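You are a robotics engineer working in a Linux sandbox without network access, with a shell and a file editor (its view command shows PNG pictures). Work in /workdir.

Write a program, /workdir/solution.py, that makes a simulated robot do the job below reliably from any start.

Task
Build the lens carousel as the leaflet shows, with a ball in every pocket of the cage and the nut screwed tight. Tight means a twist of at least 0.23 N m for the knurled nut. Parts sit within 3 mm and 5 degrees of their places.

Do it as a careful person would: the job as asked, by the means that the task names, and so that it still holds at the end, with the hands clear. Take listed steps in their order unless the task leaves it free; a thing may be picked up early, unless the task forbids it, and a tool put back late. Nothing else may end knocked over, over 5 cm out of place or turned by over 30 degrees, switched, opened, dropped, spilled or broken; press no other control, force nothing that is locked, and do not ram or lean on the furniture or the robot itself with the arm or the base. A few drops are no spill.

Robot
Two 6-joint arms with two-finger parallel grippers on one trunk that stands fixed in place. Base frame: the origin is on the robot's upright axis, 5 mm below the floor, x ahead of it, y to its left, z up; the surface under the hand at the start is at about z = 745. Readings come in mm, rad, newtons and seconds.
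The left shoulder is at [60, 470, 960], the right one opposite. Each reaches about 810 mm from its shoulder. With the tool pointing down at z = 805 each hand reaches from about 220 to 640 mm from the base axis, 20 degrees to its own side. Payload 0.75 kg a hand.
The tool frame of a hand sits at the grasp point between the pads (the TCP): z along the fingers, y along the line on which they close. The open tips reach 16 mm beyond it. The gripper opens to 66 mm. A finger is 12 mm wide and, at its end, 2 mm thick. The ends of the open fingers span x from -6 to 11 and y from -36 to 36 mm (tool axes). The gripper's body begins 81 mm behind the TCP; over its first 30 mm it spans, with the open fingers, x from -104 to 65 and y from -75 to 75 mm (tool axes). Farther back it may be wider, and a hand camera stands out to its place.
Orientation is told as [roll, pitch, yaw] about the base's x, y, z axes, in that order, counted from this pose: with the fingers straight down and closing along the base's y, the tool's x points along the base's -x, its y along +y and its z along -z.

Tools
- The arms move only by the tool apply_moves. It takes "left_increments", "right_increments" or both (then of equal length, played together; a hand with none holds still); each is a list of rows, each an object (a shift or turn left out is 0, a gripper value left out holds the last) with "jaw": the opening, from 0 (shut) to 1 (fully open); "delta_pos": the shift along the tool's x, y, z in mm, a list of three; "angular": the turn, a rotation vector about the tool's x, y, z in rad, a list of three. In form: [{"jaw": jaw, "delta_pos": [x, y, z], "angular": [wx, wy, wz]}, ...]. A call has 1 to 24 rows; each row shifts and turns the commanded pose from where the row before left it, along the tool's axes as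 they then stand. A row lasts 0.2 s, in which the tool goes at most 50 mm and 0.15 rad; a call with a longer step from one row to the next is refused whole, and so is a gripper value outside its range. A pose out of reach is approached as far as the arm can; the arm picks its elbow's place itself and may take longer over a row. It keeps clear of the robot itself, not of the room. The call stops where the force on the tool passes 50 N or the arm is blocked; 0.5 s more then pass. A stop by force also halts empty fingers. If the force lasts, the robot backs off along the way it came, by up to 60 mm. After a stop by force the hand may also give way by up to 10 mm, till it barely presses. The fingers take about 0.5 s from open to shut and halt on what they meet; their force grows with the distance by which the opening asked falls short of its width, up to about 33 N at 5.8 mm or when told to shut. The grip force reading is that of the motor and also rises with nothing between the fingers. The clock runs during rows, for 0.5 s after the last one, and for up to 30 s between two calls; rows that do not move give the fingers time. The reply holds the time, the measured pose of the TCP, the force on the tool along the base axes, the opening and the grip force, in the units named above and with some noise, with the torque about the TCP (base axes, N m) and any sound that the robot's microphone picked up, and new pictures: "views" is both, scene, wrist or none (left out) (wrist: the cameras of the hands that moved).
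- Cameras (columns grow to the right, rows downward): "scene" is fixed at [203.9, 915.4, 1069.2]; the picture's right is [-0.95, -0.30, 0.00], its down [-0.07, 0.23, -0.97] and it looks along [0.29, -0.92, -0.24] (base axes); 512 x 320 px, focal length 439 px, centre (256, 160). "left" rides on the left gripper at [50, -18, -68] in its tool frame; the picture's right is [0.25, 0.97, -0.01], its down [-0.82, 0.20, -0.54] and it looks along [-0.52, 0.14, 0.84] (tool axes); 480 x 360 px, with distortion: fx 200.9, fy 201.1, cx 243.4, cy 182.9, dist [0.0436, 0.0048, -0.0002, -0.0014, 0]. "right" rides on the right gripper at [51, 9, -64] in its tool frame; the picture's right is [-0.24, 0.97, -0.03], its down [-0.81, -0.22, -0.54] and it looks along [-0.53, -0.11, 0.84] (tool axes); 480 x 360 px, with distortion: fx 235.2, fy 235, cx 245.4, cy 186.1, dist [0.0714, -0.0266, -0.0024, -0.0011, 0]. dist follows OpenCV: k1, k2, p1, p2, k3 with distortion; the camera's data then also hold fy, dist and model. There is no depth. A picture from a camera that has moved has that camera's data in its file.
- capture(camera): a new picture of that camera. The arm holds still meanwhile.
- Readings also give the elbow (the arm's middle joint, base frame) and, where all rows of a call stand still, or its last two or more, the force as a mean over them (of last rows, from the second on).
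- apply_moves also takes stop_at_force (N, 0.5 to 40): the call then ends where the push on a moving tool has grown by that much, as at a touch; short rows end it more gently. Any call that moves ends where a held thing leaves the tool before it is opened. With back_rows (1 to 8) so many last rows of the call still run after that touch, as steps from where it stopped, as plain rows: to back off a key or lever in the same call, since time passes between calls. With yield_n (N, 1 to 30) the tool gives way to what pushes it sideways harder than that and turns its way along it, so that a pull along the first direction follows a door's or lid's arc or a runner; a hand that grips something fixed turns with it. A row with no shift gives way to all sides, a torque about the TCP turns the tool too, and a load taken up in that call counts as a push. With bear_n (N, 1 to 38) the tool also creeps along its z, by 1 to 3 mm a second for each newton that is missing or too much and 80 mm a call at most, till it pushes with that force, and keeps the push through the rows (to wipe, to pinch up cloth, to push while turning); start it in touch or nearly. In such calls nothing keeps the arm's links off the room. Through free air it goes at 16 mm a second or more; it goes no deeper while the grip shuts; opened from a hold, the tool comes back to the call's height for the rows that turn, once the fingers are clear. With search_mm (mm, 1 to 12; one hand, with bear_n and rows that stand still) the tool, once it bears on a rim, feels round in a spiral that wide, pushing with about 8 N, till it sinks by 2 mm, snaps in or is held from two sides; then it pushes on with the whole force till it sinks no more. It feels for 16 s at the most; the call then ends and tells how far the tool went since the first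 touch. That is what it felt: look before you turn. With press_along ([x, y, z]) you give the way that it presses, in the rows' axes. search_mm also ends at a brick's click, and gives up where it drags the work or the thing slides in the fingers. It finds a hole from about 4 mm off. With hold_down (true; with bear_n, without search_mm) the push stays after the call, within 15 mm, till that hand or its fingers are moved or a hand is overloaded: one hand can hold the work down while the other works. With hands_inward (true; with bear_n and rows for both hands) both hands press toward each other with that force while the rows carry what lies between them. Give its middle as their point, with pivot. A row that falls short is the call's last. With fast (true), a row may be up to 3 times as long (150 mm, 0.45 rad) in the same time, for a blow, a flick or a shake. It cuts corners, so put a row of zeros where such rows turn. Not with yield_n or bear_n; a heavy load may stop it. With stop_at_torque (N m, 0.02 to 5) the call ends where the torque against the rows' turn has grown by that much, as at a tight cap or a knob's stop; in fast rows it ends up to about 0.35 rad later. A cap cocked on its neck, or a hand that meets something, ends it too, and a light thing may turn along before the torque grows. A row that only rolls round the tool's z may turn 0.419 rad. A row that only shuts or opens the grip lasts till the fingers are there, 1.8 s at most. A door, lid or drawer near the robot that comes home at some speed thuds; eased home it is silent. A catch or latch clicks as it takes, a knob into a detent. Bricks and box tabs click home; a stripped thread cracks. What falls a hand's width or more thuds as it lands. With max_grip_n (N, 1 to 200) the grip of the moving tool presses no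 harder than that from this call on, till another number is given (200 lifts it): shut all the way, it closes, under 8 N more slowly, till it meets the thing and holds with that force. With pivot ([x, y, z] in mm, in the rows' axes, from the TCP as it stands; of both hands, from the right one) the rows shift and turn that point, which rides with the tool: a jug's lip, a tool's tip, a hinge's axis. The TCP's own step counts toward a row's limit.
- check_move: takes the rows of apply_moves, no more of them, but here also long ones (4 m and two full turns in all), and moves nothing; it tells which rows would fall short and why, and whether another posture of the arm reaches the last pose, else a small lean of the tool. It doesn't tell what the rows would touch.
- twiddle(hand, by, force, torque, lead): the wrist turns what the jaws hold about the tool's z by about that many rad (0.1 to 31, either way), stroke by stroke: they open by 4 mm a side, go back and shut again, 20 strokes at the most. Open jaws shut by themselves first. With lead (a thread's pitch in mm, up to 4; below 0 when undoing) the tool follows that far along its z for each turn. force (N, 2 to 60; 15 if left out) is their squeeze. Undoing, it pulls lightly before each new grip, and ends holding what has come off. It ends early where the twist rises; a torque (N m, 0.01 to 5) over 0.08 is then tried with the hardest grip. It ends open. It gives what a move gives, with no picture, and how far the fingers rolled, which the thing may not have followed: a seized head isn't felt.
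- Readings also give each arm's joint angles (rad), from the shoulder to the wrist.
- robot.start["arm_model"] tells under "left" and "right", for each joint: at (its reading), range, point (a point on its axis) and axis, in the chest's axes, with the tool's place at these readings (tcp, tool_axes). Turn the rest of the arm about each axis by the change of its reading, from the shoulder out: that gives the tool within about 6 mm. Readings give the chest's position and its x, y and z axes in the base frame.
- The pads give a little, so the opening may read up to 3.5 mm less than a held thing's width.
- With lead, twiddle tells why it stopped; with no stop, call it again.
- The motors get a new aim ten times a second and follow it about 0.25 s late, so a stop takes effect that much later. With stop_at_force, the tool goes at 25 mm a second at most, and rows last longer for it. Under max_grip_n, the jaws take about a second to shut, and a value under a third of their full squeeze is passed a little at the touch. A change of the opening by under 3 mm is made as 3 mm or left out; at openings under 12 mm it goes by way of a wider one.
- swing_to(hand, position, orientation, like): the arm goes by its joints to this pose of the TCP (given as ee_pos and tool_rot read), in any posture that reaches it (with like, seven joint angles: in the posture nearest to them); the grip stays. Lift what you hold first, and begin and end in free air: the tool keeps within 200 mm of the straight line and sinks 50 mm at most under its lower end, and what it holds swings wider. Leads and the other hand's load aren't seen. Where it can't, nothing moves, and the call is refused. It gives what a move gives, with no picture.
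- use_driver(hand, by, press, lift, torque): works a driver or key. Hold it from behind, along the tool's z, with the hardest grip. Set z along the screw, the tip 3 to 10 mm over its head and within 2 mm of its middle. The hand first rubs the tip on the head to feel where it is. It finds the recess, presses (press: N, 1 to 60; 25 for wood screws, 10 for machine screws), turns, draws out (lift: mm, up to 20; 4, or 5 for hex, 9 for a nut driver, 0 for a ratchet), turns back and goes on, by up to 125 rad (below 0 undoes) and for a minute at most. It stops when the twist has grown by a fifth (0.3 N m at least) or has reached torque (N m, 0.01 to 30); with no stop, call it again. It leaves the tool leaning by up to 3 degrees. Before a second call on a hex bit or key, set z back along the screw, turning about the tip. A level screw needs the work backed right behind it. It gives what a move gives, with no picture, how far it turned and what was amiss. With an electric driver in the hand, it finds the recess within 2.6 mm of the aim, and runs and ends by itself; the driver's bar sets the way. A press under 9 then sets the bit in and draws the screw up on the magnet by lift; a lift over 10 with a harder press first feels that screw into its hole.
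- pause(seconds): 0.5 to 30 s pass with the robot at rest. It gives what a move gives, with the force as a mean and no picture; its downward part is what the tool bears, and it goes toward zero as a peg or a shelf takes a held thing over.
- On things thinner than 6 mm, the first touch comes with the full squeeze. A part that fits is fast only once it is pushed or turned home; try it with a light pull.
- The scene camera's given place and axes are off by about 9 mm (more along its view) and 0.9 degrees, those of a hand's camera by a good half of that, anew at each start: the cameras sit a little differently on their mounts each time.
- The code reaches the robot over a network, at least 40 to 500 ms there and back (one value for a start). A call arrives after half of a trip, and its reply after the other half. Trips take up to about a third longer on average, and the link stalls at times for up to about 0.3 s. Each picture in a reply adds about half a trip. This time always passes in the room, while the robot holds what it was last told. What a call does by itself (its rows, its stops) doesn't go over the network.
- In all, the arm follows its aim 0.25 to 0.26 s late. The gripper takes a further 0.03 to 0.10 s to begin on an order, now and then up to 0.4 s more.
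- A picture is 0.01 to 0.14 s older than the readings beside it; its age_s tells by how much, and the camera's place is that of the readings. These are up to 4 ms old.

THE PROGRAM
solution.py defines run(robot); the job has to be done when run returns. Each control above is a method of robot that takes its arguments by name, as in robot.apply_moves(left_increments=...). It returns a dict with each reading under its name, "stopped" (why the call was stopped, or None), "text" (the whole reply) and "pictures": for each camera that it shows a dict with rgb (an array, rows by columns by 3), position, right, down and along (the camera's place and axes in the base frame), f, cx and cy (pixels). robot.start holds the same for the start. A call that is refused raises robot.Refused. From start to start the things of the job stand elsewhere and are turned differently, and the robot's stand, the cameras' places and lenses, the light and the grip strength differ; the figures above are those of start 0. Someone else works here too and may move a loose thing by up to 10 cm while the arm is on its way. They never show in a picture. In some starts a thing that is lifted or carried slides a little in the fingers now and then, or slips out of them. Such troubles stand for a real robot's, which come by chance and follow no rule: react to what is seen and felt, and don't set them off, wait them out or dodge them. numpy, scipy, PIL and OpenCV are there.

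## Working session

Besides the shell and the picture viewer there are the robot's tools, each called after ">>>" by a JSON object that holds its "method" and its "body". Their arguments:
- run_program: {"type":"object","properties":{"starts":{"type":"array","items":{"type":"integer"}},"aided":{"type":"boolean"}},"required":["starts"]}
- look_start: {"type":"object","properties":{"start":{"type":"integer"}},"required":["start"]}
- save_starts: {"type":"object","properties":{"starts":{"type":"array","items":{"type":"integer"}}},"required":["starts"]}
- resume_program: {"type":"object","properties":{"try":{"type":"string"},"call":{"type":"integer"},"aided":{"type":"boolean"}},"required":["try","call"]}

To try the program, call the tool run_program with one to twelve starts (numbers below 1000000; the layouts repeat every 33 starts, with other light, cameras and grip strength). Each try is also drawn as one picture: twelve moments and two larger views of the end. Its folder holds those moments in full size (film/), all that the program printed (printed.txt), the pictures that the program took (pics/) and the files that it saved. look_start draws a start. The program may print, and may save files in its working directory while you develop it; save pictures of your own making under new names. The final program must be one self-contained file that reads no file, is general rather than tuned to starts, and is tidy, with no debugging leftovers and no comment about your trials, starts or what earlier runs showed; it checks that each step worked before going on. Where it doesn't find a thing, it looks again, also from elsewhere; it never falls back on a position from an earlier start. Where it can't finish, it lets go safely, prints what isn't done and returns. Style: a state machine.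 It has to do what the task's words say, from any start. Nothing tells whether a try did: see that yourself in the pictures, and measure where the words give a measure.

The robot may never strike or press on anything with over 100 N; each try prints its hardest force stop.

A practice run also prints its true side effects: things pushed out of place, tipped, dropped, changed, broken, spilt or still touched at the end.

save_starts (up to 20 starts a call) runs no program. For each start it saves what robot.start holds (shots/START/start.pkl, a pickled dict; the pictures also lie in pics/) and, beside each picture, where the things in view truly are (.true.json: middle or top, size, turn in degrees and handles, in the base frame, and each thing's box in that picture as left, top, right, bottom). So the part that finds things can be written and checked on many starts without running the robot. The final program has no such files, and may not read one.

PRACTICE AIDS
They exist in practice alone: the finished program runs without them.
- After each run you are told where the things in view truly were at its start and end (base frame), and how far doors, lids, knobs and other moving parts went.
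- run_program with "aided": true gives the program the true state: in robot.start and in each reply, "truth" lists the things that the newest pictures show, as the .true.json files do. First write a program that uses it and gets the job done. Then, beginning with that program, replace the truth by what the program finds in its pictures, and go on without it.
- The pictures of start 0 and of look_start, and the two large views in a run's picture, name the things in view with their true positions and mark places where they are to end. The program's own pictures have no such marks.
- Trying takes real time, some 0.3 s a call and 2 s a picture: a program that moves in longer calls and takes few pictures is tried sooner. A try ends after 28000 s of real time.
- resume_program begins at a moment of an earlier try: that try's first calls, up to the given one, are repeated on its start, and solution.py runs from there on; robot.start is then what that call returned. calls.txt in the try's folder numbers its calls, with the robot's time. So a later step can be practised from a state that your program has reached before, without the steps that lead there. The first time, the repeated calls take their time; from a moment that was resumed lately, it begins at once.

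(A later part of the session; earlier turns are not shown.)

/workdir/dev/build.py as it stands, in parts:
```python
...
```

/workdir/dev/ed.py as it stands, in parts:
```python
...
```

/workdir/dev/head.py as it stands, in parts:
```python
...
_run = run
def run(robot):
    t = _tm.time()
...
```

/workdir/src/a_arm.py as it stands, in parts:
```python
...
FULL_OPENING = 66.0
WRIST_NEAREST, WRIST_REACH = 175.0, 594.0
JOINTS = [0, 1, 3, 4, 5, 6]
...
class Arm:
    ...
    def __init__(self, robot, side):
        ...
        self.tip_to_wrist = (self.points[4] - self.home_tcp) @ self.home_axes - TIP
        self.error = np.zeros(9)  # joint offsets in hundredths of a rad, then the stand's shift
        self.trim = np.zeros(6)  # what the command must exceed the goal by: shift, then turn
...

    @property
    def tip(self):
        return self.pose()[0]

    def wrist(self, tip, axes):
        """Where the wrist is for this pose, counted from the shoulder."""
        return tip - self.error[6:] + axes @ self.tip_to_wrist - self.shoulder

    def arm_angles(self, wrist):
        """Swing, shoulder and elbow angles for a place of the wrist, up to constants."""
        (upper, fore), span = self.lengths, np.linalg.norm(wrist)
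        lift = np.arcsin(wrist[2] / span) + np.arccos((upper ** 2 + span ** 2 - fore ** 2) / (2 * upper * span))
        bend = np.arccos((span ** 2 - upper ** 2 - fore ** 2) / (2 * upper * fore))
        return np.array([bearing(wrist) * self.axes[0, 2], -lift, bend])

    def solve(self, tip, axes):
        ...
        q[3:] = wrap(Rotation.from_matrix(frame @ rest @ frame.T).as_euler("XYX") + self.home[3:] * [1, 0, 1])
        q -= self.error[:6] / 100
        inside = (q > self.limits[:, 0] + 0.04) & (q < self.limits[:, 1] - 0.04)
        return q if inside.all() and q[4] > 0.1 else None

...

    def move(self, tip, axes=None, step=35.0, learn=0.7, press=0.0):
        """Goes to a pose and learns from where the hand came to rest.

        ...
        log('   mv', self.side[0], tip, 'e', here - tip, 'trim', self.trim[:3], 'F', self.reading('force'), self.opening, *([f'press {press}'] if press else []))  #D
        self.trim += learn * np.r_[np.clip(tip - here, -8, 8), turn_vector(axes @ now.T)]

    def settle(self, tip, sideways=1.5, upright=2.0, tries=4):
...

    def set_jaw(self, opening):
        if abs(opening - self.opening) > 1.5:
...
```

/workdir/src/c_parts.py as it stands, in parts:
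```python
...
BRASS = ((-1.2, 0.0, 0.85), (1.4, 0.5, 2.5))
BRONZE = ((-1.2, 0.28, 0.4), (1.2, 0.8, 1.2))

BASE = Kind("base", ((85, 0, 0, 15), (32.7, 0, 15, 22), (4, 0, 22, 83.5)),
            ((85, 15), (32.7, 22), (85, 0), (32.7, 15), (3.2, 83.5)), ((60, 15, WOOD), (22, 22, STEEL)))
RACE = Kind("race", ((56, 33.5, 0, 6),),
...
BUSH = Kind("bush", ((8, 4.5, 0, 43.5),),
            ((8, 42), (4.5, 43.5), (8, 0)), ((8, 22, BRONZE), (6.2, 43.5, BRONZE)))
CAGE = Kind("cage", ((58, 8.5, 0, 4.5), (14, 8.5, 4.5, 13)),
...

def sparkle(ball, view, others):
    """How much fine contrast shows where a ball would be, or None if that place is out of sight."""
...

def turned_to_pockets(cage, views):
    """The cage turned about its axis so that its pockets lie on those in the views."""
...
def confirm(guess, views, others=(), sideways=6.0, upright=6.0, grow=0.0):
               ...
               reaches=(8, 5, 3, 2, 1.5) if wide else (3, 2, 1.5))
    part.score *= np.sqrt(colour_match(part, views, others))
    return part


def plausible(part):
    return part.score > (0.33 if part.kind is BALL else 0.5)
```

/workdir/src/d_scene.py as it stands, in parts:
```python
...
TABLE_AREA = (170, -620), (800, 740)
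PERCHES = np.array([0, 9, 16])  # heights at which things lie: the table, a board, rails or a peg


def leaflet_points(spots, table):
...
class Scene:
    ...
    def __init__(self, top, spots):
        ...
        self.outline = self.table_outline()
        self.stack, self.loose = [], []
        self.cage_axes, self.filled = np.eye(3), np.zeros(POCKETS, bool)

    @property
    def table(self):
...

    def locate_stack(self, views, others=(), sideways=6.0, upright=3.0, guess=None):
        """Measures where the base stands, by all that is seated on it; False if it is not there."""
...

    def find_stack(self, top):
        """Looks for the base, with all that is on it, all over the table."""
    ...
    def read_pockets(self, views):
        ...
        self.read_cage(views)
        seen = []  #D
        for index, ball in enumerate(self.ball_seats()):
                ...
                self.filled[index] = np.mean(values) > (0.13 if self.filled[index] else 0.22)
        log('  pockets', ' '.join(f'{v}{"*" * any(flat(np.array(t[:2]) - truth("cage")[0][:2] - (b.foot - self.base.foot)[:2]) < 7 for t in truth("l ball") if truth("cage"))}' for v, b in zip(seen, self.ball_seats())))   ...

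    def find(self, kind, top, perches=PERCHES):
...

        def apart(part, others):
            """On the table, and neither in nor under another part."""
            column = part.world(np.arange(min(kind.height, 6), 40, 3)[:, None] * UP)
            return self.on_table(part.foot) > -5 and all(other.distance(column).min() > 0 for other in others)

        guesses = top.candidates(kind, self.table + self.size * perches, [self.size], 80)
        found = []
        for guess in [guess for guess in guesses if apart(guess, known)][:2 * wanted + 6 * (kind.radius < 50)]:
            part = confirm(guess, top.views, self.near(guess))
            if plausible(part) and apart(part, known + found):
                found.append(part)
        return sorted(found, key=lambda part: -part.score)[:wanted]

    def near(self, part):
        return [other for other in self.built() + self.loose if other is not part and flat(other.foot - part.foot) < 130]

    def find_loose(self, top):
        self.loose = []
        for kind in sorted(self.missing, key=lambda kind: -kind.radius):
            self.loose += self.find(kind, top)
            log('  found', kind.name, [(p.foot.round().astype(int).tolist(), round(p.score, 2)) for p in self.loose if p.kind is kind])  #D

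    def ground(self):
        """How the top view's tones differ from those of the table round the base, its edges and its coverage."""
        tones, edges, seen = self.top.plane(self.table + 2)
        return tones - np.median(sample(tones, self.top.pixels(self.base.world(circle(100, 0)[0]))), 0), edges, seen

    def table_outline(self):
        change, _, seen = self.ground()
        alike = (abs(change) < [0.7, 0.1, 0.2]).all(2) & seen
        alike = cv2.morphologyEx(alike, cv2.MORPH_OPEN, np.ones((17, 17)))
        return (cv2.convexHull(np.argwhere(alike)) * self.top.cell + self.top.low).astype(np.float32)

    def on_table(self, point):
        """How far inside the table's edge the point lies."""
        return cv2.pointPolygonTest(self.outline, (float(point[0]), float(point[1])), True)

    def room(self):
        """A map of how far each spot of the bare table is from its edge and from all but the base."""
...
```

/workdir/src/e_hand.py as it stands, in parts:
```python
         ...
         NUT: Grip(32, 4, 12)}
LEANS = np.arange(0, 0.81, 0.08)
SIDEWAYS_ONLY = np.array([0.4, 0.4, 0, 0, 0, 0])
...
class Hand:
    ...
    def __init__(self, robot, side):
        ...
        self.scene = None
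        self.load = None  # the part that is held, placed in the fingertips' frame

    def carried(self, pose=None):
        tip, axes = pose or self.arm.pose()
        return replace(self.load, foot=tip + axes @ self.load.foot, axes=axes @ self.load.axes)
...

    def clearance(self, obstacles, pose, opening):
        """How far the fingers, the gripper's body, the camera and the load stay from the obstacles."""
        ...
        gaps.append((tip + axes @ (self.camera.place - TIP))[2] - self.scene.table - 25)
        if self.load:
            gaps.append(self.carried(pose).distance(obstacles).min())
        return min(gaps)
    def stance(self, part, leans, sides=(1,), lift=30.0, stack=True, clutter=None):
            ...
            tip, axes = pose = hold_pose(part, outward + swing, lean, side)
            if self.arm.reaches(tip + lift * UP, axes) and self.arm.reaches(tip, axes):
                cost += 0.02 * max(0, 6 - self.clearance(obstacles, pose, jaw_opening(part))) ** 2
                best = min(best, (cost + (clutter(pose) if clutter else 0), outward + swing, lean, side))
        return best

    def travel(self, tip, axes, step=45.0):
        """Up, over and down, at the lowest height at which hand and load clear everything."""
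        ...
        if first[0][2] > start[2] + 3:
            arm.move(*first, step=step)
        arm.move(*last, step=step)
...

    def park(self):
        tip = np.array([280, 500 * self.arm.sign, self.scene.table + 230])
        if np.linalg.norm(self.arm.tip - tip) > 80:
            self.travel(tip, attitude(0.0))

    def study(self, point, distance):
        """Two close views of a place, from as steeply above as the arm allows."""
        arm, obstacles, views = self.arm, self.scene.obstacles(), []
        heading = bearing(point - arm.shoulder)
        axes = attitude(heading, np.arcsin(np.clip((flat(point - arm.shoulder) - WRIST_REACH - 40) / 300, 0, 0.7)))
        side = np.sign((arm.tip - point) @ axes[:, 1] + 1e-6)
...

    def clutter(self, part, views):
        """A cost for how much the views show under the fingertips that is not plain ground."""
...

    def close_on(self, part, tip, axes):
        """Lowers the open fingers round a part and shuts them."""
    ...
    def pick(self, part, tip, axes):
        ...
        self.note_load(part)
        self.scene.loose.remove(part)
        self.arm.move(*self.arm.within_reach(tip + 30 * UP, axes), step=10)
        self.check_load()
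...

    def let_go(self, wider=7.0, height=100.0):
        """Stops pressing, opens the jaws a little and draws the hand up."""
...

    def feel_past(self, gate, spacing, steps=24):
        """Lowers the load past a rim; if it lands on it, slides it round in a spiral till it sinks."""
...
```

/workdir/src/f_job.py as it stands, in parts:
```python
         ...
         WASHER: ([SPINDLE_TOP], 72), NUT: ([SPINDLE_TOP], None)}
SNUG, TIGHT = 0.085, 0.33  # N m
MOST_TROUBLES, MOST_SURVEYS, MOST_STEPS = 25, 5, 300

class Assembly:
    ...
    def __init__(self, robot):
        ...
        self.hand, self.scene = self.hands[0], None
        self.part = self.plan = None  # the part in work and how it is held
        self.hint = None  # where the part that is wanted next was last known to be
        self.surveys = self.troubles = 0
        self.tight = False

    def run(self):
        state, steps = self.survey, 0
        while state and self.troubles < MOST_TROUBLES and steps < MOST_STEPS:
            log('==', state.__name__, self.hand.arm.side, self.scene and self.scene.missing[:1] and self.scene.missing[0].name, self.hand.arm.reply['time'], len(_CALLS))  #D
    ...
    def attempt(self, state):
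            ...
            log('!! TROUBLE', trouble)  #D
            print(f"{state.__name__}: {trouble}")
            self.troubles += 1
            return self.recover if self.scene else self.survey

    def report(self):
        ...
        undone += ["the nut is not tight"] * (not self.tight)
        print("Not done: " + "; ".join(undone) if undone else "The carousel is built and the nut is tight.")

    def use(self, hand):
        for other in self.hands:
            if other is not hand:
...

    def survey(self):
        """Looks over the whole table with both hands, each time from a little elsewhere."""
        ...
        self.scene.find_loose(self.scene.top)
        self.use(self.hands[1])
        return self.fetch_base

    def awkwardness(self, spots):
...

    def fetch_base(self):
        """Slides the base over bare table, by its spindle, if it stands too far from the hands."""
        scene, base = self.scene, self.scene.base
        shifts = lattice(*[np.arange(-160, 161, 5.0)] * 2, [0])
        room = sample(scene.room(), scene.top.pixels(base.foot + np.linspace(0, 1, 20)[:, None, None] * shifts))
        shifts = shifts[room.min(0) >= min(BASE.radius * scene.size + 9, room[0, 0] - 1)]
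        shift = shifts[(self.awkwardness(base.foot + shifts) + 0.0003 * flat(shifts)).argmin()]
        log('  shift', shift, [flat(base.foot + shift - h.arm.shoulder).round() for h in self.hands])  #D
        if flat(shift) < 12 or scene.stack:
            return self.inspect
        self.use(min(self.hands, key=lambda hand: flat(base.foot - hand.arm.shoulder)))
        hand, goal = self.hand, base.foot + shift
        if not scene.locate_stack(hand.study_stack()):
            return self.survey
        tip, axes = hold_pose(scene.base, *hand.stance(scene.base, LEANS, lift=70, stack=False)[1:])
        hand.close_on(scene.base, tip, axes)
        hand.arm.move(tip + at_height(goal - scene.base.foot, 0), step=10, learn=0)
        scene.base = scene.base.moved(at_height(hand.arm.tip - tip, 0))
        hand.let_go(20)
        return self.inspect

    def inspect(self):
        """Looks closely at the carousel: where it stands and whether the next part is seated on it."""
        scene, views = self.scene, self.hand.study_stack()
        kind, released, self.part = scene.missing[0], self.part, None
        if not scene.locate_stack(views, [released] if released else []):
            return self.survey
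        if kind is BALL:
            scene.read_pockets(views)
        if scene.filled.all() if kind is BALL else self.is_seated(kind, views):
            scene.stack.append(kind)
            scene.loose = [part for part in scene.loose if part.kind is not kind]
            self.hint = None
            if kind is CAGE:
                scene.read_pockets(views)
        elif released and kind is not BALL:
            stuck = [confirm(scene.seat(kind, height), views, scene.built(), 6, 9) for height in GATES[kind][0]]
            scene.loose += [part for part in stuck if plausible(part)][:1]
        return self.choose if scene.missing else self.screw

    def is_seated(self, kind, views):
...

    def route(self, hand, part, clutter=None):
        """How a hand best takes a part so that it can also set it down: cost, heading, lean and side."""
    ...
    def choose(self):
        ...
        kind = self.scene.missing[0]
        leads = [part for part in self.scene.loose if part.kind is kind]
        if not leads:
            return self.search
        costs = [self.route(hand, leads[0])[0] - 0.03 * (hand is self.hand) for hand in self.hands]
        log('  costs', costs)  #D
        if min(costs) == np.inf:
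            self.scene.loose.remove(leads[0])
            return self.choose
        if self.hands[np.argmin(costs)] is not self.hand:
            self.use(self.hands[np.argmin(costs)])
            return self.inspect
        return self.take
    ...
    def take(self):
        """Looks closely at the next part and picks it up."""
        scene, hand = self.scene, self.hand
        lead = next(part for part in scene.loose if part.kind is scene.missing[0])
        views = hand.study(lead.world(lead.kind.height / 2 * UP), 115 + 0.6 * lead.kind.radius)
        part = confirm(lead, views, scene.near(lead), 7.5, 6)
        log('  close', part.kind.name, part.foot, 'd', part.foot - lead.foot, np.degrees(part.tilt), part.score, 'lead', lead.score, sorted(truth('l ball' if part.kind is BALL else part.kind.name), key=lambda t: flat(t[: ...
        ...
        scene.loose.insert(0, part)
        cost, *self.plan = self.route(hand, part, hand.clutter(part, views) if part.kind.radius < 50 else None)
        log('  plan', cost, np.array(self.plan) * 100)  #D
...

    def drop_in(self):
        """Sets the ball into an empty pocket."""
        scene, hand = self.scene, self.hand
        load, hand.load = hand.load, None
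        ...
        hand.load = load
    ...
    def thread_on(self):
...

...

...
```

```bash
cd /workdir && cat > tmp/dims.py <<'E'
exec(open('dev/off.py').read());QUIET[0]=True
# average edge strength over (r,z) round each rim of the stack, all inspect views
acc={};dr=np.arange(-3,3.01,.25);dz=np.arange(-4,4.01,.25);G=lattice(dr,dz);sz=[]
for run in sys.argv[1:]:
    cnt={}
    for d in studies(run,('inspect','fetch_base')):
        s=d.scene
        if 'base' not in d.T: continue
        b=d.T['base'][0];on=[k for k in SEATS if k is not BALL and any(flat(t[:3]-b[:3])<3 and t[3]<2 for t in d.T.get(k.name,[]))]
        s.stack=list(SEATS)[:max([len(s.stack)]+[list(SEATS).index(k)+1 for k in on])]
        if NUT in s.stack or (WASHER in s.stack and 'washer' not in d.T): continue
        key=(len(s.stack),d.views[0].side);cnt[key]=cnt.get(key,0)+1
        if cnt[key]>1 or not s.locate_stack(d.views): continue
        sz.append((s.size*170/b[5],s.base.foot[2]-b[2]))
        parts=s.built()
        for p in parts:
            if p.kind is BALL: continue
            for r,z in p.kind.rims:
                for v in d.views:
                    pts,tan=circle(r,z);w=p.world(pts);px=v.pixels(w);sh=sample(v.clear,px)>0
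                    for o in parts: sh&=~o.hides(w,v.eye)
                    if sh.sum()<3: continue
                    n=normals(px,v.pixels(p.world(pts+.1*tan)))[sh];u=pts[sh]*[1,1,0]/r
                    P=v.pixels(p.world(pts[sh]+G[:,:1,None]*u+G[:,1:,None]*UP))
                    e=np.linalg.norm(sample(v.colour,P+.6*n)-sample(v.colour,P-.6*n),axis=-1);e=e/(e.max(0)+5)
                    a=acc.setdefault((p.kind.name,r,z),[0,0]);a[0]=a[0]+(e**2).sum(1);a[1]+=sh.sum()
np.set_printoptions(precision=3);print(np.mean(sz,0),np.std(sz,0))
for k,(a,n) in acc.items(): print(k,G[a.argmax()],round(a.max()/n,2),round(a[len(a)//2]/n,2),n)
E
OMP_NUM_THREADS=1 python tmp/dims.py 020_start{33,35,37,41,44,45}; cat > tmp/z.py <<'E'
exec(open('dev/off.py').read());QUIET[0]=True
ims=[]
for run,calls in (('020_start37',[0,2]),('020_start45',[1])):
  for i,d in enumerate(studies(run,('inspect',))):
    if i in calls:
        v=d.views[0];c=v.pixels(d.scene.base.world(25*UP)).astype(int);im=np.pad(v.rgb,((100,100),(100,100),(0,0)))[c[1]+10:c[1]+190,c[0]:c[0]+200];ims.append(cv2.resize(im[:,:,::-1],None,fx=2.4,fy=2.4,interpolation=cv2.INTER_CUBIC))
cv2.imwrite('tmp/m.png',np.hstack(ims))
E
python tmp/z.py
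```

```text
[0.994 1.463] [0.004 1.012]
('base', 85, 15) [ 0.25 -0.75] 0.43 0.42 6337
('base', 32.7, 22) [-0.75  0.25] 0.52 0.35 1842
('base', 85, 0) [-2.25  4.  ] 0.29 0.24 1199
('base', 32.7, 15) [-1.  4.] 0.52 0.17 416
('base', 3.2, 83.5) [-0.25 -0.25] 0.3 0.29 2313
('race', 56, 6) [0.25 0.25] 0.51 0.46 1758
('race', 33.5, 6) [-1.5  0. ] 0.5 0.26 1216
('race', 56, 0) [0. 4.] 0.52 0.4 715
('race', 33.5, 0) [-1.25  4.  ] 0.51 0.23 132
('bush', 8, 42) [ 0.25 -0.5 ] 0.34 0.28 853
('bush', 4.5, 43.5) [-0.25  1.75] 0.33 0.23 965
('bush', 8, 0) [0.  0.5] 0.54 0.52 177
('cage', 58, 4.5) [0.25 0.5 ] 0.53 0.45 1766
('cage', 8.5, 13) [0.   0.25] 0.56 0.56 368
('cage', 58, 0) [0.25 3.5 ] 0.58 0.55 733
('cage', 14, 13) [-3.  4.] 0.28 0.26 576
('disc', 56, 2) [0.5 0. ] 0.35 0.32 653
('disc', 8.5, 11.5) [ 0.25 -0.25] 0.36 0.34 168
('disc', 56, 0) [ 2.75 -4.  ] 0.31 0.24 235
('disc', 14, 11.5) [-0.5 -2.5] 0.21 0.17 255
('platter', 85, 11.5) [0. 0.] 0.43 0.43 1957
('platter', 8.5, 25.5) [0.25 0.5 ] 0.39 0.38 287
('platter', 22, 25.5) [-0.25 -0.25] 0.29 0.28 887
('platter', 85, 0) [-3.  4.] 0.29 0.24 353
('washer', 14, 3) [0.25 0.75] 0.37 0.33 335
('washer', 4.8, 3) [-0.25  0.5 ] 0.41 0.38 199
('washer', 14, 0) [-0.5  2.5] 0.42 0.13 186
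('washer', 4.8, 0) [-0.25  4.  ] 0.48 0.26 26
```

View /workdir/tmp/m.png

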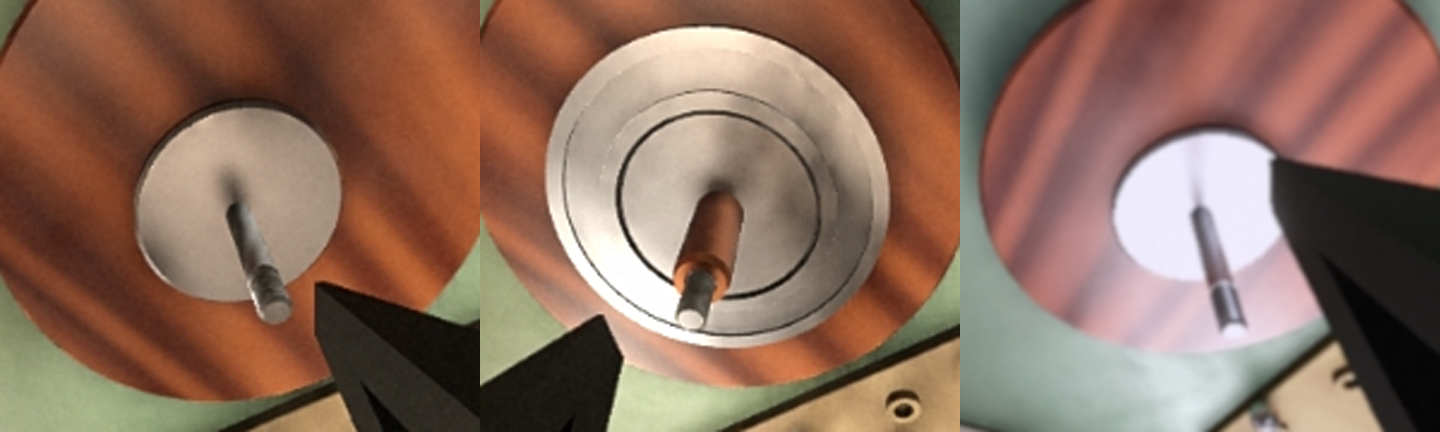

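```bash
cd /workdir && grep -h -A1 'grip base' runs/0{19,20}_*/log.txt | grep mv | sed 's/trim \[[^]]*\]//'; python dev/seq.py 020_start35 38 57 base board tray
```

```text
   mv l [425.8  53.7 780.7] e [-0.7  1.6  0.4]  F [4.1, -3.7, -2.0] 7.4
   mv l [434.9  75.8 769.3] e [21.2 19.9  0. ]  F [7.2, 0.2, 0.0] 8.3
   mv r [372.6  13.1 775.4] e [ 3.3 -4.3 -3.1]  F [-2.5, -4.3, -0.2] 7.6
   mv l [351.2 187.3 771.1] e [ 4.6  5.8 -1.6]  F [5.3, -3.4, -6.1] 7.2
   mv l [349.7 171.8 771.9] e [ 9.4 19.2 -0.1]  F [-6.9, 16.1, 12.2] 7.2
   mv l [430.6  58.7 779.4] e [-1.5  0.3  3.9]  F [5.0, -4.1, -1.4] 7.4
   mv l [436.2  74.5 767.6] e [24.2 22.4  0.1]  F [9.9, 1.3, 0.8] 8.3
   mv r [372.6  13.  777.2] e [-2.7  2.3 -2. ]  F [1.0, 1.5, -4.9] 7.3
   mv l [310.2 189.3 782.7] e [ 0.3  1.9 -2.4]  F [3.2, -3.4, -5.6] 7.5
   mv l [350.6 186.1 771.8] e [ 6.3  6.8 -0.6]  F [7.4, -1.8, -4.3] 7.2
   mv l [432.9  60.9 781.5] e [ 3.1  4.6 -2.7]  F [5.0, -4.5, -2.1] 7.4
39 l [(482, 102, 776, 0, -79), (447, 358, 740, 0, -89), (398, -181, 743, 0, -89)]
41 l [(482, 102, 776, 0, -79), (447, 358, 740, 0, -89), (398, -181, 743, 0, -89)]
54 l [(454, 95, 776, 0, -75), (447, 358, 740, 0, -89), (398, -181, 743, 0, -89)]
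56 l [(454, 95, 776, 0, -75), (447, 358, 740, 0, -89), (398, -181, 743, 0, -89)]
```

View /workdir/tmp/m.png

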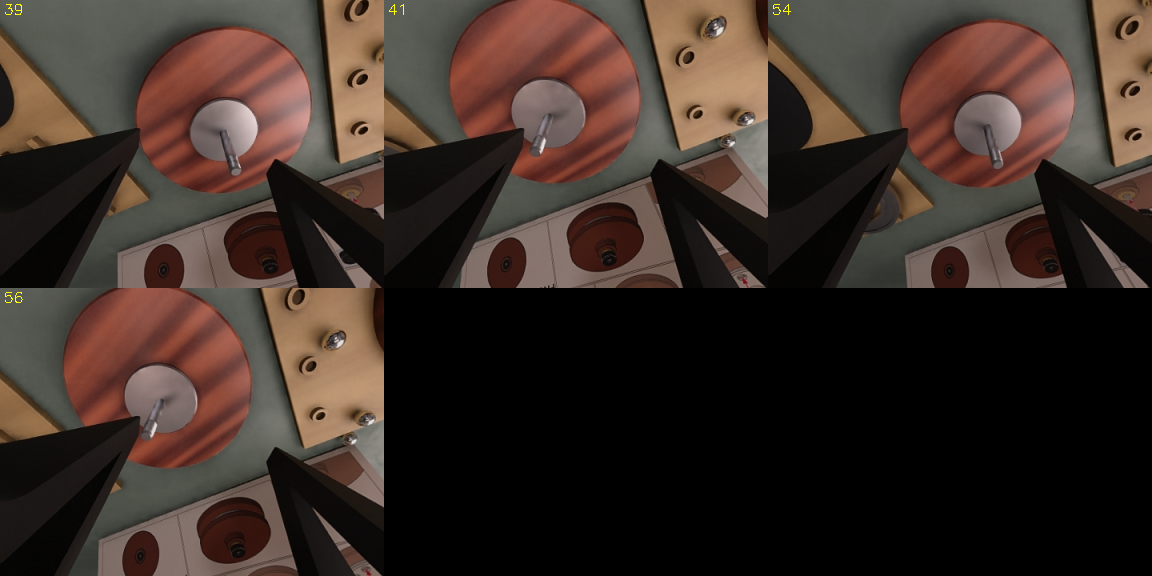

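```bash
cd /workdir && cat > tmp/e1.py <<'E'
exec(open('dev/ed.py').read())
ed('a',
'''        self.error = np.zeros(9)''','''        self.handedness = np.sign(self.axes[5] @ self.home_axes[:, 2])
        self.error = np.zeros(9)''',
'''        q -= self.error[:6] / 100
''','''        q -= self.error[:6] / 100
        q[5] = np.clip(q[5], -WRIST_ROLL, WRIST_ROLL)
''',
'WRIST_NEAREST, WRIST_REACH = 175.0, 594.0','WRIST_NEAREST, WRIST_REACH, WRIST_ROLL = 175.0, 594.0, 2.92',
'step=35.0, learn=0.7, press=0.0):\n        """Goes to a pose and learns from where the hand came to rest.',
'step=35.0, learn=0.7, press=0.0, slack=24.0):\n        """Goes to a pose and learns from where the hand came to rest; it gives up if that is off by the slack.',
'''        self.trim += learn * np.r_[np.clip(tip - here, -8, 8), turn_vector(axes @ now.T)]
''','''        if np.linalg.norm(tip - here) > slack + press:
            self.relax()
            raise Trouble(f"the {self.side} hand is held up")
        self.trim += learn * np.r_[np.clip(tip - here, -8, 8), turn_vector(axes @ now.T)]

    def relax(self):
        """Stops pushing against whatever the hand touches."""
        self.move(*self.pose(), learn=0, slack=np.inf)
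''',
'''    def set_jaw(self''','''    def roll_back(self):
        self.roll(0.07 - WRIST_ROLL - self.handedness * self.q[5])

    def set_jaw(self''')
ed('c',
'''BRONZE = ((-1.2, 0.28, 0.4), (1.2, 0.8, 1.2))
''','''BRONZE = ((-1.2, 0.26, 0.38), (1.2, 0.8, 1.2))
MIRRORING_BRONZE = ((-1.2, 0.1, 0.2), (1.2, 0.8, 1.2))
''',
'((8, 22, BRONZE), (6.2','((8, 22, MIRRORING_BRONZE), (6.2',
'((85, 15), (32.7, 22), (85, 0)','((85, 15), (32, 22.2), (85, 0)',
('def sparkle(','def turned_to_pockets'),'''def sparkle(ball, views, others, unseen):
    """How much fine contrast shows where a ball would be; the last argument stands in if no view shows it."""
    grid, values = lattice(*[np.linspace(-6, 6, 11)] * 2), []
    for view in views:
        sight = (view.eye - ball.foot) / np.linalg.norm(view.eye - ball.foot)
        points = ball.world(7 * UP) + ball.size * grid @ np.linalg.svd(sight[None])[2][1:]
        pixels = view.pixels(points)
        hidden = any(other.hides(points + 8 * sight, view.eye).any() for other in others)
        if sample(view.clear, pixels).all() and not hidden:
            ripple = cv2.Laplacian(view.tones(pixels)[:, 0].reshape(11, 11), -1).ravel()
            values.append(np.median(abs(ripple[flat(grid) < 4.4])))
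    return np.mean(values) if values else unseen


''',
'''    part.score *= np.sqrt(colour_match(part, views, others))
''','''    part.score *= np.sqrt(colour_match(part, views, others))
    if part.kind is BALL:
        part.score *= min(1, sparkle(part, views[-3:], others, 0.25) / 0.25)
''',
('def plausible(',None),'''def plausible(part, strictness=1.0):
    return part.score > strictness * (0.3 if part.kind is BALL else 0.48)
''')
ed('d',
'''        self.stack, self.loose = [], []
''','''        self.stack, self.loose = [], []
        self.tried = []  # the parts that a hand has gone for since the last survey
        self.room = None
''',
('    def locate_stack(','    def find_stack'),'''    def measure_stack(self, views, others=(), upright=3.0, guess=None):
        """Fits the base with all that is seated on it; it is sought farther off where it fits badly."""
        layers = [(BASE, 0)] + [(kind, SEATS[kind]) for kind in self.stack if kind is not BALL]
        whole = Kind("stack", tuple((*tube[:2], tube[2] + z, tube[3] + z) for kind, z in layers for tube in kind.tubes),
                     tuple((radius, height + z) for kind, z in layers for radius, height in kind.rims))
        others = [*others, *(part for part in self.built() if part.kind is BALL)]
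        stack = Part(whole, self.base.foot if guess is None else at_height(guess, self.table), self.size)
        views = best_views(stack, views)

        def near(start):
            start = snap(start, views, shifts_within(6, upright, 1.5), others)
            return fit(start, views, others, rise=upright / 3, reaches=(3, 2, 1.5))

        found = near(stack)
        if found.score < 0.55:
            found = max(found, near(snap(stack, views, shifts_within(120, 0, 2.5))), key=lambda part: part.score)
        log('  stack', found.foot, 'moved', found.foot - self.base.foot, found.score, truth('base'))  #D
        return found

    def locate_stack(self, views, others=(), upright=3.0, guess=None, beyond=0.0):
        """Notes where the base stands, if it has moved beyond so much; False if it is not seen."""
        found = self.measure_stack(views, others, upright, guess)
        if found.score > 0.38 and flat(found.foot - self.base.foot) >= beyond:
            self.base = replace(self.base, foot=found.foot)
        return found.score > 0.38

    def seated(self, kind, views):
        """The part as it is seen in its seat, or None; the nut may be anywhere on the thread."""
        seat, play = (self.seat(NUT, 74), 7.0) if kind is NUT else (self.seat(kind), 3.2)
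        part = snap(seat, views, shifts_within(1.5, play + 1.5, 0.75), self.built())
        if kind is CAGE:
            part = turned_to_pockets(part, views)
        part = fit(part, views, self.built(), 1, 1, 0.03 * (kind.radius > 50), reaches=(2, 1.5))
        miss = part.foot - seat.foot
        log('  seat?', kind.name, miss, np.degrees(part.tilt), part.score, colour_match(part, views, self.built()), truth(kind.name))  #D
        looks_right = part.score + 0.2 * colour_match(part, views, self.built()) > 0.58
        return part if looks_right and flat(miss) < 2.8 and abs(miss[2]) < play and part.tilt < 0.03 else None

''',
('        seen = []  #D',"        log('  pockets'"),'''        seen = np.array([sparkle(ball, views, [self.base, self.seat(BUSH)], 0.17) for ball in self.ball_seats()])
        self.filled = seen > np.where(self.filled, 0.13, 0.22)
''',
"""f'{v}{"*\"""","""f'{int(100 * v)}{"*\"""",
('        def apart(','    def ground'),'''        def apart(part, others):
            """In the open on the table, neither in nor under another part, and not tried in vain."""
            column = part.world(np.arange(min(kind.height, 6), 40, 3)[:, None] * UP)
            return (self.on_table(part.foot) > -5 and not self.screened(part.foot) and self.tries(part) < MOST_TRIES
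                    and all(other.distance(column).min() > 0 for other in others))

        guesses = top.candidates(kind, self.table + self.size * perches, [self.size], 120)
        found = []
        for guess in [guess for guess in guesses if apart(guess, known)][:3 * wanted + 6 * (kind.radius < 50)]:
            part = confirm(guess, top.views, self.near(guess))
            if plausible(part, 0.5 if kind is BALL else 0.85) and apart(part, known):
                found.append(part)
        found.sort(key=lambda part: -part.score)
        return [part for rank, part in enumerate(found) if apart(part, found[:rank])][:wanted]

    def near(self, part):
        return [other for other in self.built() + self.loose if other is not part and flat(other.foot - part.foot) < 130]

    def tries(self, part):
        return sum(other.kind is part.kind and flat(other.foot - part.foot) < 11 for other in self.tried)

    def screened(self, point):
        """Whether the point lies under or behind the leaflet, where only its print can look like a part."""
        way = point - np.arange(0, 150, 10)[:, None] * direction(bearing(point))
        return (flat(self.leaflet[self.leaflet[:, 2] > self.table + 30, None] - way) < 9).any()

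    def find_loose(self, top):
        """Looks for all parts that are still needed; one that does not show is taken to lie where it did."""
        before, self.loose, self.tried = self.loose, [], []
        for kind in sorted(self.missing, key=lambda kind: -kind.radius):
            self.loose += self.find(kind, top) or [part for part in before if part.kind is kind]
            log('  found', kind.name, [(p.foot.round().astype(int).tolist(), round(p.score, 2)) for p in self.loose if p.kind is kind])  #D
        self.room = self.free_room()

''',
'    def room(self):','    def free_room(self):',
'''rails or a peg
''','''rails or a peg
MOST_TRIES = 3  # at one place, between two surveys
''')
ed('e',
'''in the fingertips' frame
''','''in the fingertips' frame
        self.source = None  # that part as it lay, and the hand's axes when it took it
        self.lifting_reach = 535.0  # of the wrist; beyond it the shoulder may be too weak for a wide part
''',
('    def clearance(','        tip, axes = pose'),'''    def clearance(self, obstacles, pose, opening, loaded=True):
        """How far the fingers, the gripper's body, the camera and the load stay from the obstacles."""
''',
'''        if self.load:
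            gaps''','''        if self.load and loaded:
            gaps''',
('            if self.arm.reaches(tip + lift','        return best'),'''            if self.arm.reaches(tip + lift * UP, axes) and self.arm.reaches(tip, axes):
                cost += 0.02 * max(0, 6 - self.clearance(obstacles, pose, jaw_opening(part), False)) ** 2
                if part.kind in HEAVY:
                    cost += 0.0004 * max(0, flat(self.arm.wrist(*pose)) - self.lifting_reach) ** 2
                best = min(best, (cost + (clutter(pose) if clutter else 0), outward + swing, lean, side))
''',
'LEANS = np','HEAVY = (RACE, DISC, PLATTER)\nLEANS = np',
('    def park(','    def study('),'''    def park(self):
        """Out of the other hand's way, facing the base."""
        tip = np.array([280, 500 * self.arm.sign, self.scene.table + 230])
        axes = attitude(bearing(self.scene.base.foot - tip))
        if np.linalg.norm(self.arm.tip - tip) > 40 or np.linalg.norm(self.arm.pose()[1] - axes) > 0.5:
            self.travel(tip, axes)
            self.arm.set_jaw(FULL_OPENING)

''',
'''    def study(self, point, distance):''','''    def study(self, point, distance, swing=0.0):''',
'''        heading = bearing(point - arm.shoulder)
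''','''        heading = bearing(point - arm.shoulder) + swing
''',
'''        self.scene.loose.remove(part)
''','''        self.source = part, axes
        self.scene.loose.remove(part)
''',
('    def let_go(','    def feel_past'),'''    def let_go(self, wider=7.0):
        """Opens the jaws a little and draws the hand up."""
        self.load = None
        self.arm.set_jaw(self.arm.opening + wider + 2)
        self.rise(100)

    def put_back(self):
        """Sets the load down where it was taken."""
        arm, (part, axes) = self.arm, self.source
        if flat(self.carried().foot - part.foot) > 40:
            self.travel(*self.pose_for(part.foot + 30 * UP, axes), step=20)
            arm.settle(self.pose_for(part.foot + 10 * UP)[0])
        arm.move(*self.pose_for(part.foot, axes), step=6, learn=0, press=2)
        self.scene.loose.append(self.carried())
        self.let_go()

''',
'arm.move(*first, step=step)','arm.move(*first, step=min(step, 18) if self.load else step)')
ed('f',
('MOST_TROUBLES, MOST','\n\n'),'MOST_TROUBLES, MOST_SURVEYS, MOST_SLIDES, MOST_STEPS = 25, 5, 4, 400',
('        self.part = self.plan = None','    def run('),'''        self.part = self.plan = None  # the part in work and how it is held
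        self.released = False  # whether that part has just been let go over the base
        self.hint = None  # where the part that is wanted next was last known to be
        self.surveys = self.slides = self.troubles = 0
        self.last_trouble = None
        self.tight = False

''',
'''            print(f"{state.__name__}: {trouble}")
            self.troubles += 1
            return self.recover if self.scene else self.survey
''','''            self.troubles, self.last_trouble = self.troubles + 1, trouble
            if not self.scene:
                return self.survey
            return self.release if state == self.recover else self.recover
''',
'''        print("Not done: " + "; ".join(undone) if undone else "The carousel is built and the nut is tight.")
''','''        print("Not done: " + "; ".join(undone) if undone else "The carousel is built and the nut is tight.")
        if undone and self.last_trouble:
            print(f"The last trouble was: {self.last_trouble}")
''',
('    def use(','    def survey'),'''    @property
    def other(self):
        return self.hands[self.hand is self.hands[0]]

    @property
    def nearest(self):
        """The hand that stands nearest to the base."""
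        return min(self.hands, key=lambda hand: flat(self.scene.base.foot - hand.arm.shoulder))

    def use(self, hand):
        self.hands[hand is self.hands[0]].park()
        self.hand = hand

''',
'''        self.use(self.hands[1])
        return self.fetch_base
''','''        self.use(self.nearest)
        return self.inspect
''',
('    def fetch_base(','    def route('),'''    def fetch_base(self):
        """Slides the base over bare table if it stands too far from the hands."""
        scene, base = self.scene, self.scene.base
        shifts = lattice(*[np.arange(-160, 161, 5.0)] * 2, [0])
        room = sample(scene.room, scene.top.pixels(base.foot + np.linspace(0, 1, 20)[:, None, None] * shifts))
        shifts = shifts[room.min(0) >= min(BASE.radius * scene.size + 9, room[0, 0] - 1)]
        costs = self.awkwardness(base.foot + shifts) + 0.0003 * flat(shifts)
        if costs.min() > self.awkwardness(base.foot) - 0.04 or self.slides == MOST_SLIDES:
            return self.choose if scene.missing else self.screw
        if self.hand is not self.nearest:
            self.use(self.nearest)
            return self.inspect
        self.slides += 1
        hand, arm, shift = self.hand, self.hand.arm, shifts[costs.argmin()]
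        log('  shift', shift, [flat(base.foot + shift - h.arm.shoulder).round() for h in self.hands])  #D
        handle = [part for part in scene.built() if part.kind in (BASE, BUSH, DISC, PLATTER)][-1]
        tip, axes = hold_pose(handle, *hand.stance(handle, LEANS, lift=70, stack=False)[1:])
        hand.close_on(handle, tip, axes)
        arm.move(*arm.within_reach(tip + shift, axes), step=10, learn=0, slack=60)
        if flat(arm.tip - arm.goal[0]) > 12:
            arm.move(at_height(1.7 * arm.goal[0] - 0.7 * arm.tip, tip[2]), step=10, learn=0, slack=60)
            arm.relax()
        scene.base = base.moved(at_height(arm.tip - tip, 0))
        hand.let_go(14)
        return self.inspect

    def inspect(self):
        """Looks closely at the carousel: where it stands and whether the next part is seated on it."""
        scene, before, views = self.scene, self.scene.base.foot, self.hand.study_stack()
        if NUT in scene.stack:
            scene.stack.remove(NUT)
        kind = scene.missing[0]
        if not scene.locate_stack(views, [scene.seat(kind)] * self.released):
            return self.survey
        if flat(scene.base.foot - before) > 25:
            return self.inspect
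        if kind is BALL:
            scene.read_pockets(views)
        else:
            self.part = scene.seated(kind, views)
        if scene.filled.all() if kind is BALL else self.part:
            scene.stack.append(kind)
            scene.loose = [part for part in scene.loose if part.kind is not kind]
            self.hint = None
            if kind is CAGE:
                scene.read_pockets(views)
        elif self.released and self.hand is not self.nearest:
            self.use(self.nearest)
            return self.inspect
        elif self.released:
            stuck = [confirm(scene.seat(kind, height), views, scene.built(), 9, 9) for height in GATES[kind][0]]
            scene.loose += [part for part in stuck if plausible(part)][:1]
        self.released = False
        return self.fetch_base

''',
('        leads = [part for part in self.scene.loose if part.kind is kind]','        if self.hands[np.argmin(costs)] is not'),'''        leads = [part for part in self.scene.loose if part.kind is kind]
        if not leads:
            return self.search
        self.part = min(leads, key=self.scene.tries)
        costs = [self.route(hand, self.part)[0] - 0.03 * (hand is self.hand) for hand in self.hands]
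        log('  costs', costs)  #D
        if min(costs) == np.inf or self.scene.tries(self.part) >= MOST_TRIES:
            self.scene.loose.remove(self.part)
            self.scene.tried.append(self.part)
            return self.choose
''',
('        scene, hand = self.scene, self.hand\n        lead = next','        part = confirm(lead'),'''        scene, hand, lead = self.scene, self.hand, self.part
        swing = (0.0, 0.5, -0.5)[scene.tries(lead)]
        scene.tried.append(lead)
        views = hand.study(lead.world(lead.kind.height / 2 * UP), 115 + 0.6 * lead.kind.radius, swing)
''',
'hand.clutter(part, views) if part.kind.radius < 50 else None)','hand.drawbacks(part, views, swing))',
('    def drop_in(','        scene.read_cage([view]'),'''    def bring(self, foot, axes, step):
        """Carries the load to a place over the base; returns the view there, or None if the base has moved away."""
        scene, hand, before = self.scene, self.hand, self.scene.base.foot
        hand.travel(*hand.pose_for(foot, axes), step=step)
        view = hand.check_load()
        if hand.load.kind in (CAGE, DISC, PLATTER):
            # These hide the base from their own hand; the other one sees it, if less exactly.
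            scene.locate_stack([self.other.camera.look()], [hand.carried()], upright=0.5, beyond=12)
        elif not scene.locate_stack([view], [hand.carried()], upright=0.5):
            raise Trouble("the base is not to be seen")
        return view if flat(scene.base.foot - before) < 12 else None

    def drop_in(self):
        """Sets the ball into an empty pocket."""
        scene, hand = self.scene, self.hand
        _, heading, lean, _, seat = self.best_pocket(hand)
        view = self.bring(seat.foot + 32 * UP, attitude(heading, lean), 16)
        if not view:
            return self.drop_in
''',
('        load, hand.load = hand.load, None\n        heading = hand.stance(scene.seat(kind)','    def pass_gate'),'''        for _ in range(3):
            heading = hand.stance(scene.seat(kind), [lean], [side], 110 - SEATS[kind], stack=False)[1]
            if self.bring(scene.seat(kind, SPINDLE_TOP + 20).foot, attitude(heading, lean), 25):
                hand.arm.move(*hand.pose_for(scene.seat(kind, SPINDLE_TOP + 12).foot, attitude(heading, lean)))
                if all(self.pass_gate(scene.seat(kind, height).foot) for height in gates):
                    break
        else:
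            raise Trouble(f"the {kind.name} does not go on")
        if release:
            done = hand.lower(scene.seat(kind, release).foot[2])
            log('  lowered', done, hand.carried().foot - scene.seat(kind).foot)  #D
        self.released, self.hint = True, scene.base.foot
        hand.let_go(3 if kind is RACE else 7)
        return self.inspect

''',
'learn=0, press=4)\n            return True','learn=0, press=flat(gate - arm.shoulder) / 55)\n            return True',
('    def grip_nut(','def run(robot)'),'''    def reach_nut(self):
        """Lowers the upright hand round the nut on the spindle."""
        hand, arm = self.hand, self.hand.arm
        tip, axes = hold_pose(self.part, bearing(self.part.foot - arm.shoulder), 0)
        arm.set_jaw(jaw_opening(self.part))
        hand.travel(tip + 25 * UP, axes)
        arm.settle(tip + 16 * UP, 2.5, 4)
        arm.move(tip, step=10, learn=SIDEWAYS_ONLY)

    def grip_nut(self):
        """Takes the nut anew with the wrist rolled back, ready for a stroke."""
        arm = self.hand.arm
        if arm.bend.any():
            arm.relax()
        arm.set_jaw(jaw_opening(self.part))
        arm.roll_back()
        tip, axes = hold_pose(self.part, bearing(-arm.pose()[1][:, 0]), 0)
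        arm.goal = tip + TIP[0] * axes[:, 0], axes
        arm.settle(arm.goal[0], 1.2, 2.0)
        arm.set_jaw(0)
        self.hand.check_grip(self.part)

    def stroke(self):
        """Turns the nut by nearly a full turn; True if it gets snug on the way."""
        arm = self.hand.arm
        self.grip_nut()
        arm.move(arm.tip, learn=0, press=3)
        for _ in range(3):
            arm.roll(1.9)
            snug = arm.reading("ft_torque")[2] > 0.7 * SNUG and arm.feel("ft_torque", 4) > SNUG
            log('  roll', arm.q[5], arm.reading("ft_torque")[2], arm.tip, arm.reading("force"))  #D
            if snug:
                break
        tip, axes = arm.pose()
        height = max(self.part.foot[2] - 0.9 * PITCH, self.scene.seat(NUT).foot[2])
        self.part = replace(self.part, foot=at_height(tip - TIP[0] * axes[:, 0], height))
        return snug

    def screw(self):
        """Runs the nut down, stroke by stroke, until it is snug."""
        if self.hand is not self.nearest:
            self.use(self.nearest)
            return self.inspect
        self.reach_nut()
        if self.snug and self.part.foot[2] < self.scene.seat(NUT).foot[2] + 3.5:
            return self.tighten
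        self.snug = any(self.stroke() for _ in range(12))
        self.hand.let_go(10)
        return self.inspect

    def tighten(self):
        """Turns the nut tight while pressing on it, so that the base does not turn along."""
        arm, self.snug = self.hand.arm, False
        for push in (18, 26):
            self.grip_nut()
            rest, tip = arm.feel("force", 3), arm.tip
            for press in range(8, 70, 6):
                arm.move(tip, learn=0, press=press)
                if arm.feel("force", 1) - rest > push:
                    break
            for _ in range(25):
                arm.roll(0.07)
                twist = arm.feel("ft_torque", 2)
                log('  tighten', arm.q[5], twist, arm.tip, arm.reading('force'))  #D
                if twist > TIGHT and arm.feel("ft_torque", 4) > TIGHT - 0.03:
                    self.tight = True
                    return None
        raise Trouble("the nut does not get tight")

    def recover(self):
        """Frees the hand: what it still holds goes back to where it lay."""
        hand = self.hand
        if not hand.load or not hand.holds(hand.load):
            return self.release()
        if hand.load.kind in HEAVY:
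            hand.lifting_reach -= 25
        hand.put_back()
        return self.inspect

    def release(self):
        """Lets go where the hand is and draws it clear."""
        hand = self.hand
        if hand.load:
            self.hint = hand.carried().foot
        if hand.arm.bend.any():
            hand.arm.relax()
        hand.let_go(10)
        return self.inspect


''',
'        self.tight = False\n','        self.snug = self.tight = False\n',
'SNUG, TIGHT =','PITCH = 1.25\nSNUG, TIGHT =')
ed('e',
('    def clutter(','    def close_on'),'''    def drawbacks(self, part, views, swing):
        """A cost for poses: what shows under the fingertips, and after a failed try, keeping to the old heading."""
        top = TopView(views, part.foot - 80, part.foot + 80, 0.8)
        edges = np.hypot(*top.plane(part.foot[2] + 5)[1]) * (part.kind.radius < 50)
        reach = jaw_opening(part) / 2 + np.arange(-1, 6.0)
        soles = lattice(np.arange(-7, 9.0), np.r_[-reach, reach], [0])
        favoured = direction(bearing(part.foot - self.arm.shoulder) + 2 * swing)
        return lambda pose: (0.5 * sample(edges, top.pixels(pose[0] + soles @ pose[1].T)).mean()
                             + abs(swing) * (favoured @ pose[1][:, 1]) ** 2)

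''')
import re
for f in ('e_hand','f_job'):
    s=open(f'src/{f}.py').read();open(f'src/{f}.py','w').write(s.replace('clutter','drawbacks'))
E
python tmp/e1.py && python dev/build.py && cat > tmp/sv.py <<'E'
exec(open('dev/off.py').read());QUIET[0]=True
for run in sys.argv[1:]:
    arms,cams,V,T=load(run,22);V=[v for v in V if 0<v.call<=(38 if run[:3]!='015' else 99)]
    t0=time.time();spots=calib(arms,cams,V);s=Scene(TopView(V,*TABLE_AREA,1.6),spots);s.find_loose(s.top);off=s.base.foot-T['base'][0][:3]
    def e(p): return min([flat(t[:3]+off-p.foot) for t in T.get(p.kind.name,[])]+[999])
    print(run,f'{time.time()-t0:.0f}s',' '.join(f'{p.kind.name[0] if p.kind is not BALL else ""}{int(100*p.score)}{"!" if e(p)>9 else ""}' for p in s.loose),'miss',[(k,t[:2].astype(int).tolist(),bool(s.screened(t[:3]+off))) for k in [k.name for k in SEATS] for t in T.get(k,[]) if all(p.kind.name!=k or flat(t[:3]+off-p.foot)>9 for p in s.loose)],flush=True)
E
export OMP_NUM_THREADS=1; (python tmp/sv.py 015_start{34,36,38,39,40,42,43} > tmp/d1.txt 2>&1 &); python tmp/sv.py 020_start{33,35,37,41,44,45}; sleep 15; cat tmp/d1.txt
```

```text
1705 lines
020_start33 18s p76 c84 r80 d75 n84 w79 b76 69 61 54 43 34 32 19 miss [('ball', [565, 304], False), ('ball', [560, 181], False)]
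020_start35 17s p75 c87 r82 d81 n84 w79 b77 57 52 51 48 42 40 23 19 miss [('ball', [601, 266], False)]
020_start37 17s p66 c89 r83 d76 n87 w85 b79 40 37 35 35 31 26 25! 19 miss [('ball', [562, 79], False), ('ball', [591, 200], False)]
020_start41 18s p74 c84 r80 d74 n75 w68 26 23 22! 19 17 miss [('bush', [278, -69], False), ('ball', [502, 462], False), ('ball', [416, 378], False), ('ball', [317, 351], False), ('ball', [501, 395], False), ('ball', [363, 372], False)]
020_start44 18s p70 c79 r76 d73 n64 w68 b65 44 41 31 29 25 19 16 miss [('ball', [524, 361], False), ('ball', [578, 408], False)]
020_start45 18s p78 c73 r79 d74 n70! w67 b70 73 72 71 57 49 40 35 24 21 miss []
015_start34 18s p74 c87 r78 d77 n75! w78 b77 37 36 33 32 30 30 28 23 miss [('ball', [568, 295], False)]
015_start36 19s p77 c88 r79 d78 n85 w75 b76 37 34 29 25 25 24 23 20! 20 miss [('ball', [624, 217], False)]
015_start38 17s p77 c85 r76 d76 n87 w71 b61 59 58 56 54 49 49 43 36! 34! miss [('ball', [527, 395], False), ('ball', [419, 242], False)]
015_start39 18s p69 c86 r77 d75 n72! w69 b67 56 56 55 50 48 47 40 38! 34! miss [('ball', [370, 300], False), ('ball', [580, 411], False)]
015_start40 18s p76 c84 r83 d81 n81! w70 b82 57 53 46 45 38 36 25 22 21 miss []
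015_start42 19s p69 c80 r74 d69 n82 w69 b69 46 41 40! 40 38 36 35! 33! 29! miss [('ball', [598, 248], False), ('ball', [563, 255], False), ('ball', [624, 318], False), ('ball', [593, 376], False)]
```

```bash
cd /workdir && cat > tmp/sv2.py <<'E'
exec(open('dev/off.py').read());QUIET[0]=True
ims=[]
for run in sys.argv[1:]:
    arms,cams,V,T=load(run,22);V=[v for v in V if 0<v.call<=(38 if run[:3]!='015' else 99)]
    spots=calib(arms,cams,V);s=Scene(TopView(V,*TABLE_AREA,1.6),spots);s.find_loose(s.top);off=s.base.foot-T['base'][0][:3]
    b=T['bush'][0][:3]+off;g=s.top.candidates(BUSH,s.table+s.size*PERCHES,[s.size],120)
    p=confirm(Part(BUSH,b,s.size),V);print(run,'nut',T.get('nut'),'bush',s.on_table(b),[(i,x.foot-b,x.score) for i,x in enumerate(g) if flat(x.foot-b)<20],p.score,colour_match(p,best_views(p,V)))
    tones=s.top.plane(s.table+16)[0];im=np.clip(np.exp(tones@np.linalg.inv(TONES.T))*110-15,0,255).astype(np.uint8)[:,:,::-1].copy()
    for p in s.loose: cv2.circle(im,tuple(s.top.pixels(p.foot).astype(int).tolist()),int(p.kind.radius/1.6+5),(0,0,255))
    for q in s.leaflet: cv2.circle(im,tuple(s.top.pixels(q).astype(int).tolist()),0,(255,0,0))
    cv2.polylines(im,[s.top.pixels(s.outline[:,0]).astype(np.int32)],True,(0,255,255));ims.append(im[:,70:-60])
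ims+=[ims[0]*0]*(len(ims)%2);cv2.imwrite('tmp/m.png',np.vstack([np.hstack(ims[i:i+2]) for i in range(0,len(ims),2)]))
E
OMP_NUM_THREADS=2 python tmp/sv2.py 020_start41 015_start42 015_start39 020_start33
```

```text
020_start41 nut [array([312., -81., 758.,   0.,  79.,  31.])] bush 70.62664396442867 [(27, array([-2.1,  0.6,  0. ]), np.float32(0.3649017))] 0.6727121433368246 0.7685036759666919
015_start42 nut [array([ 342., -287.,  756.,    0.,  -44.,   33.])] bush 88.87772793130348 [(0, array([ 0.7, -1.3,  0.4]), np.float32(0.8806601))] 0.6976644501497822 0.9934838331316425
015_start39 nut None bush 100.75104773972824 [(1, array([-8.8,  4.5,  6.3]), np.float32(0.87858415)), (15, array([-13.6, -13.1,  -9. ]), np.float32(0.35281524)), (89, array([ -0.8, -13.1,  -0.4]), np.float32(0.20981285))] 0.6772586703300476 1.0
020_start33 nut [array([ 321., -257.,  754.,    0.,   66.,   32.])] bush 164.69303342876745 [(0, array([-0.1, -1.3, -0.1]), np.float32(0.93453836))] 0.7629113266703282 0.9295009361676108
```

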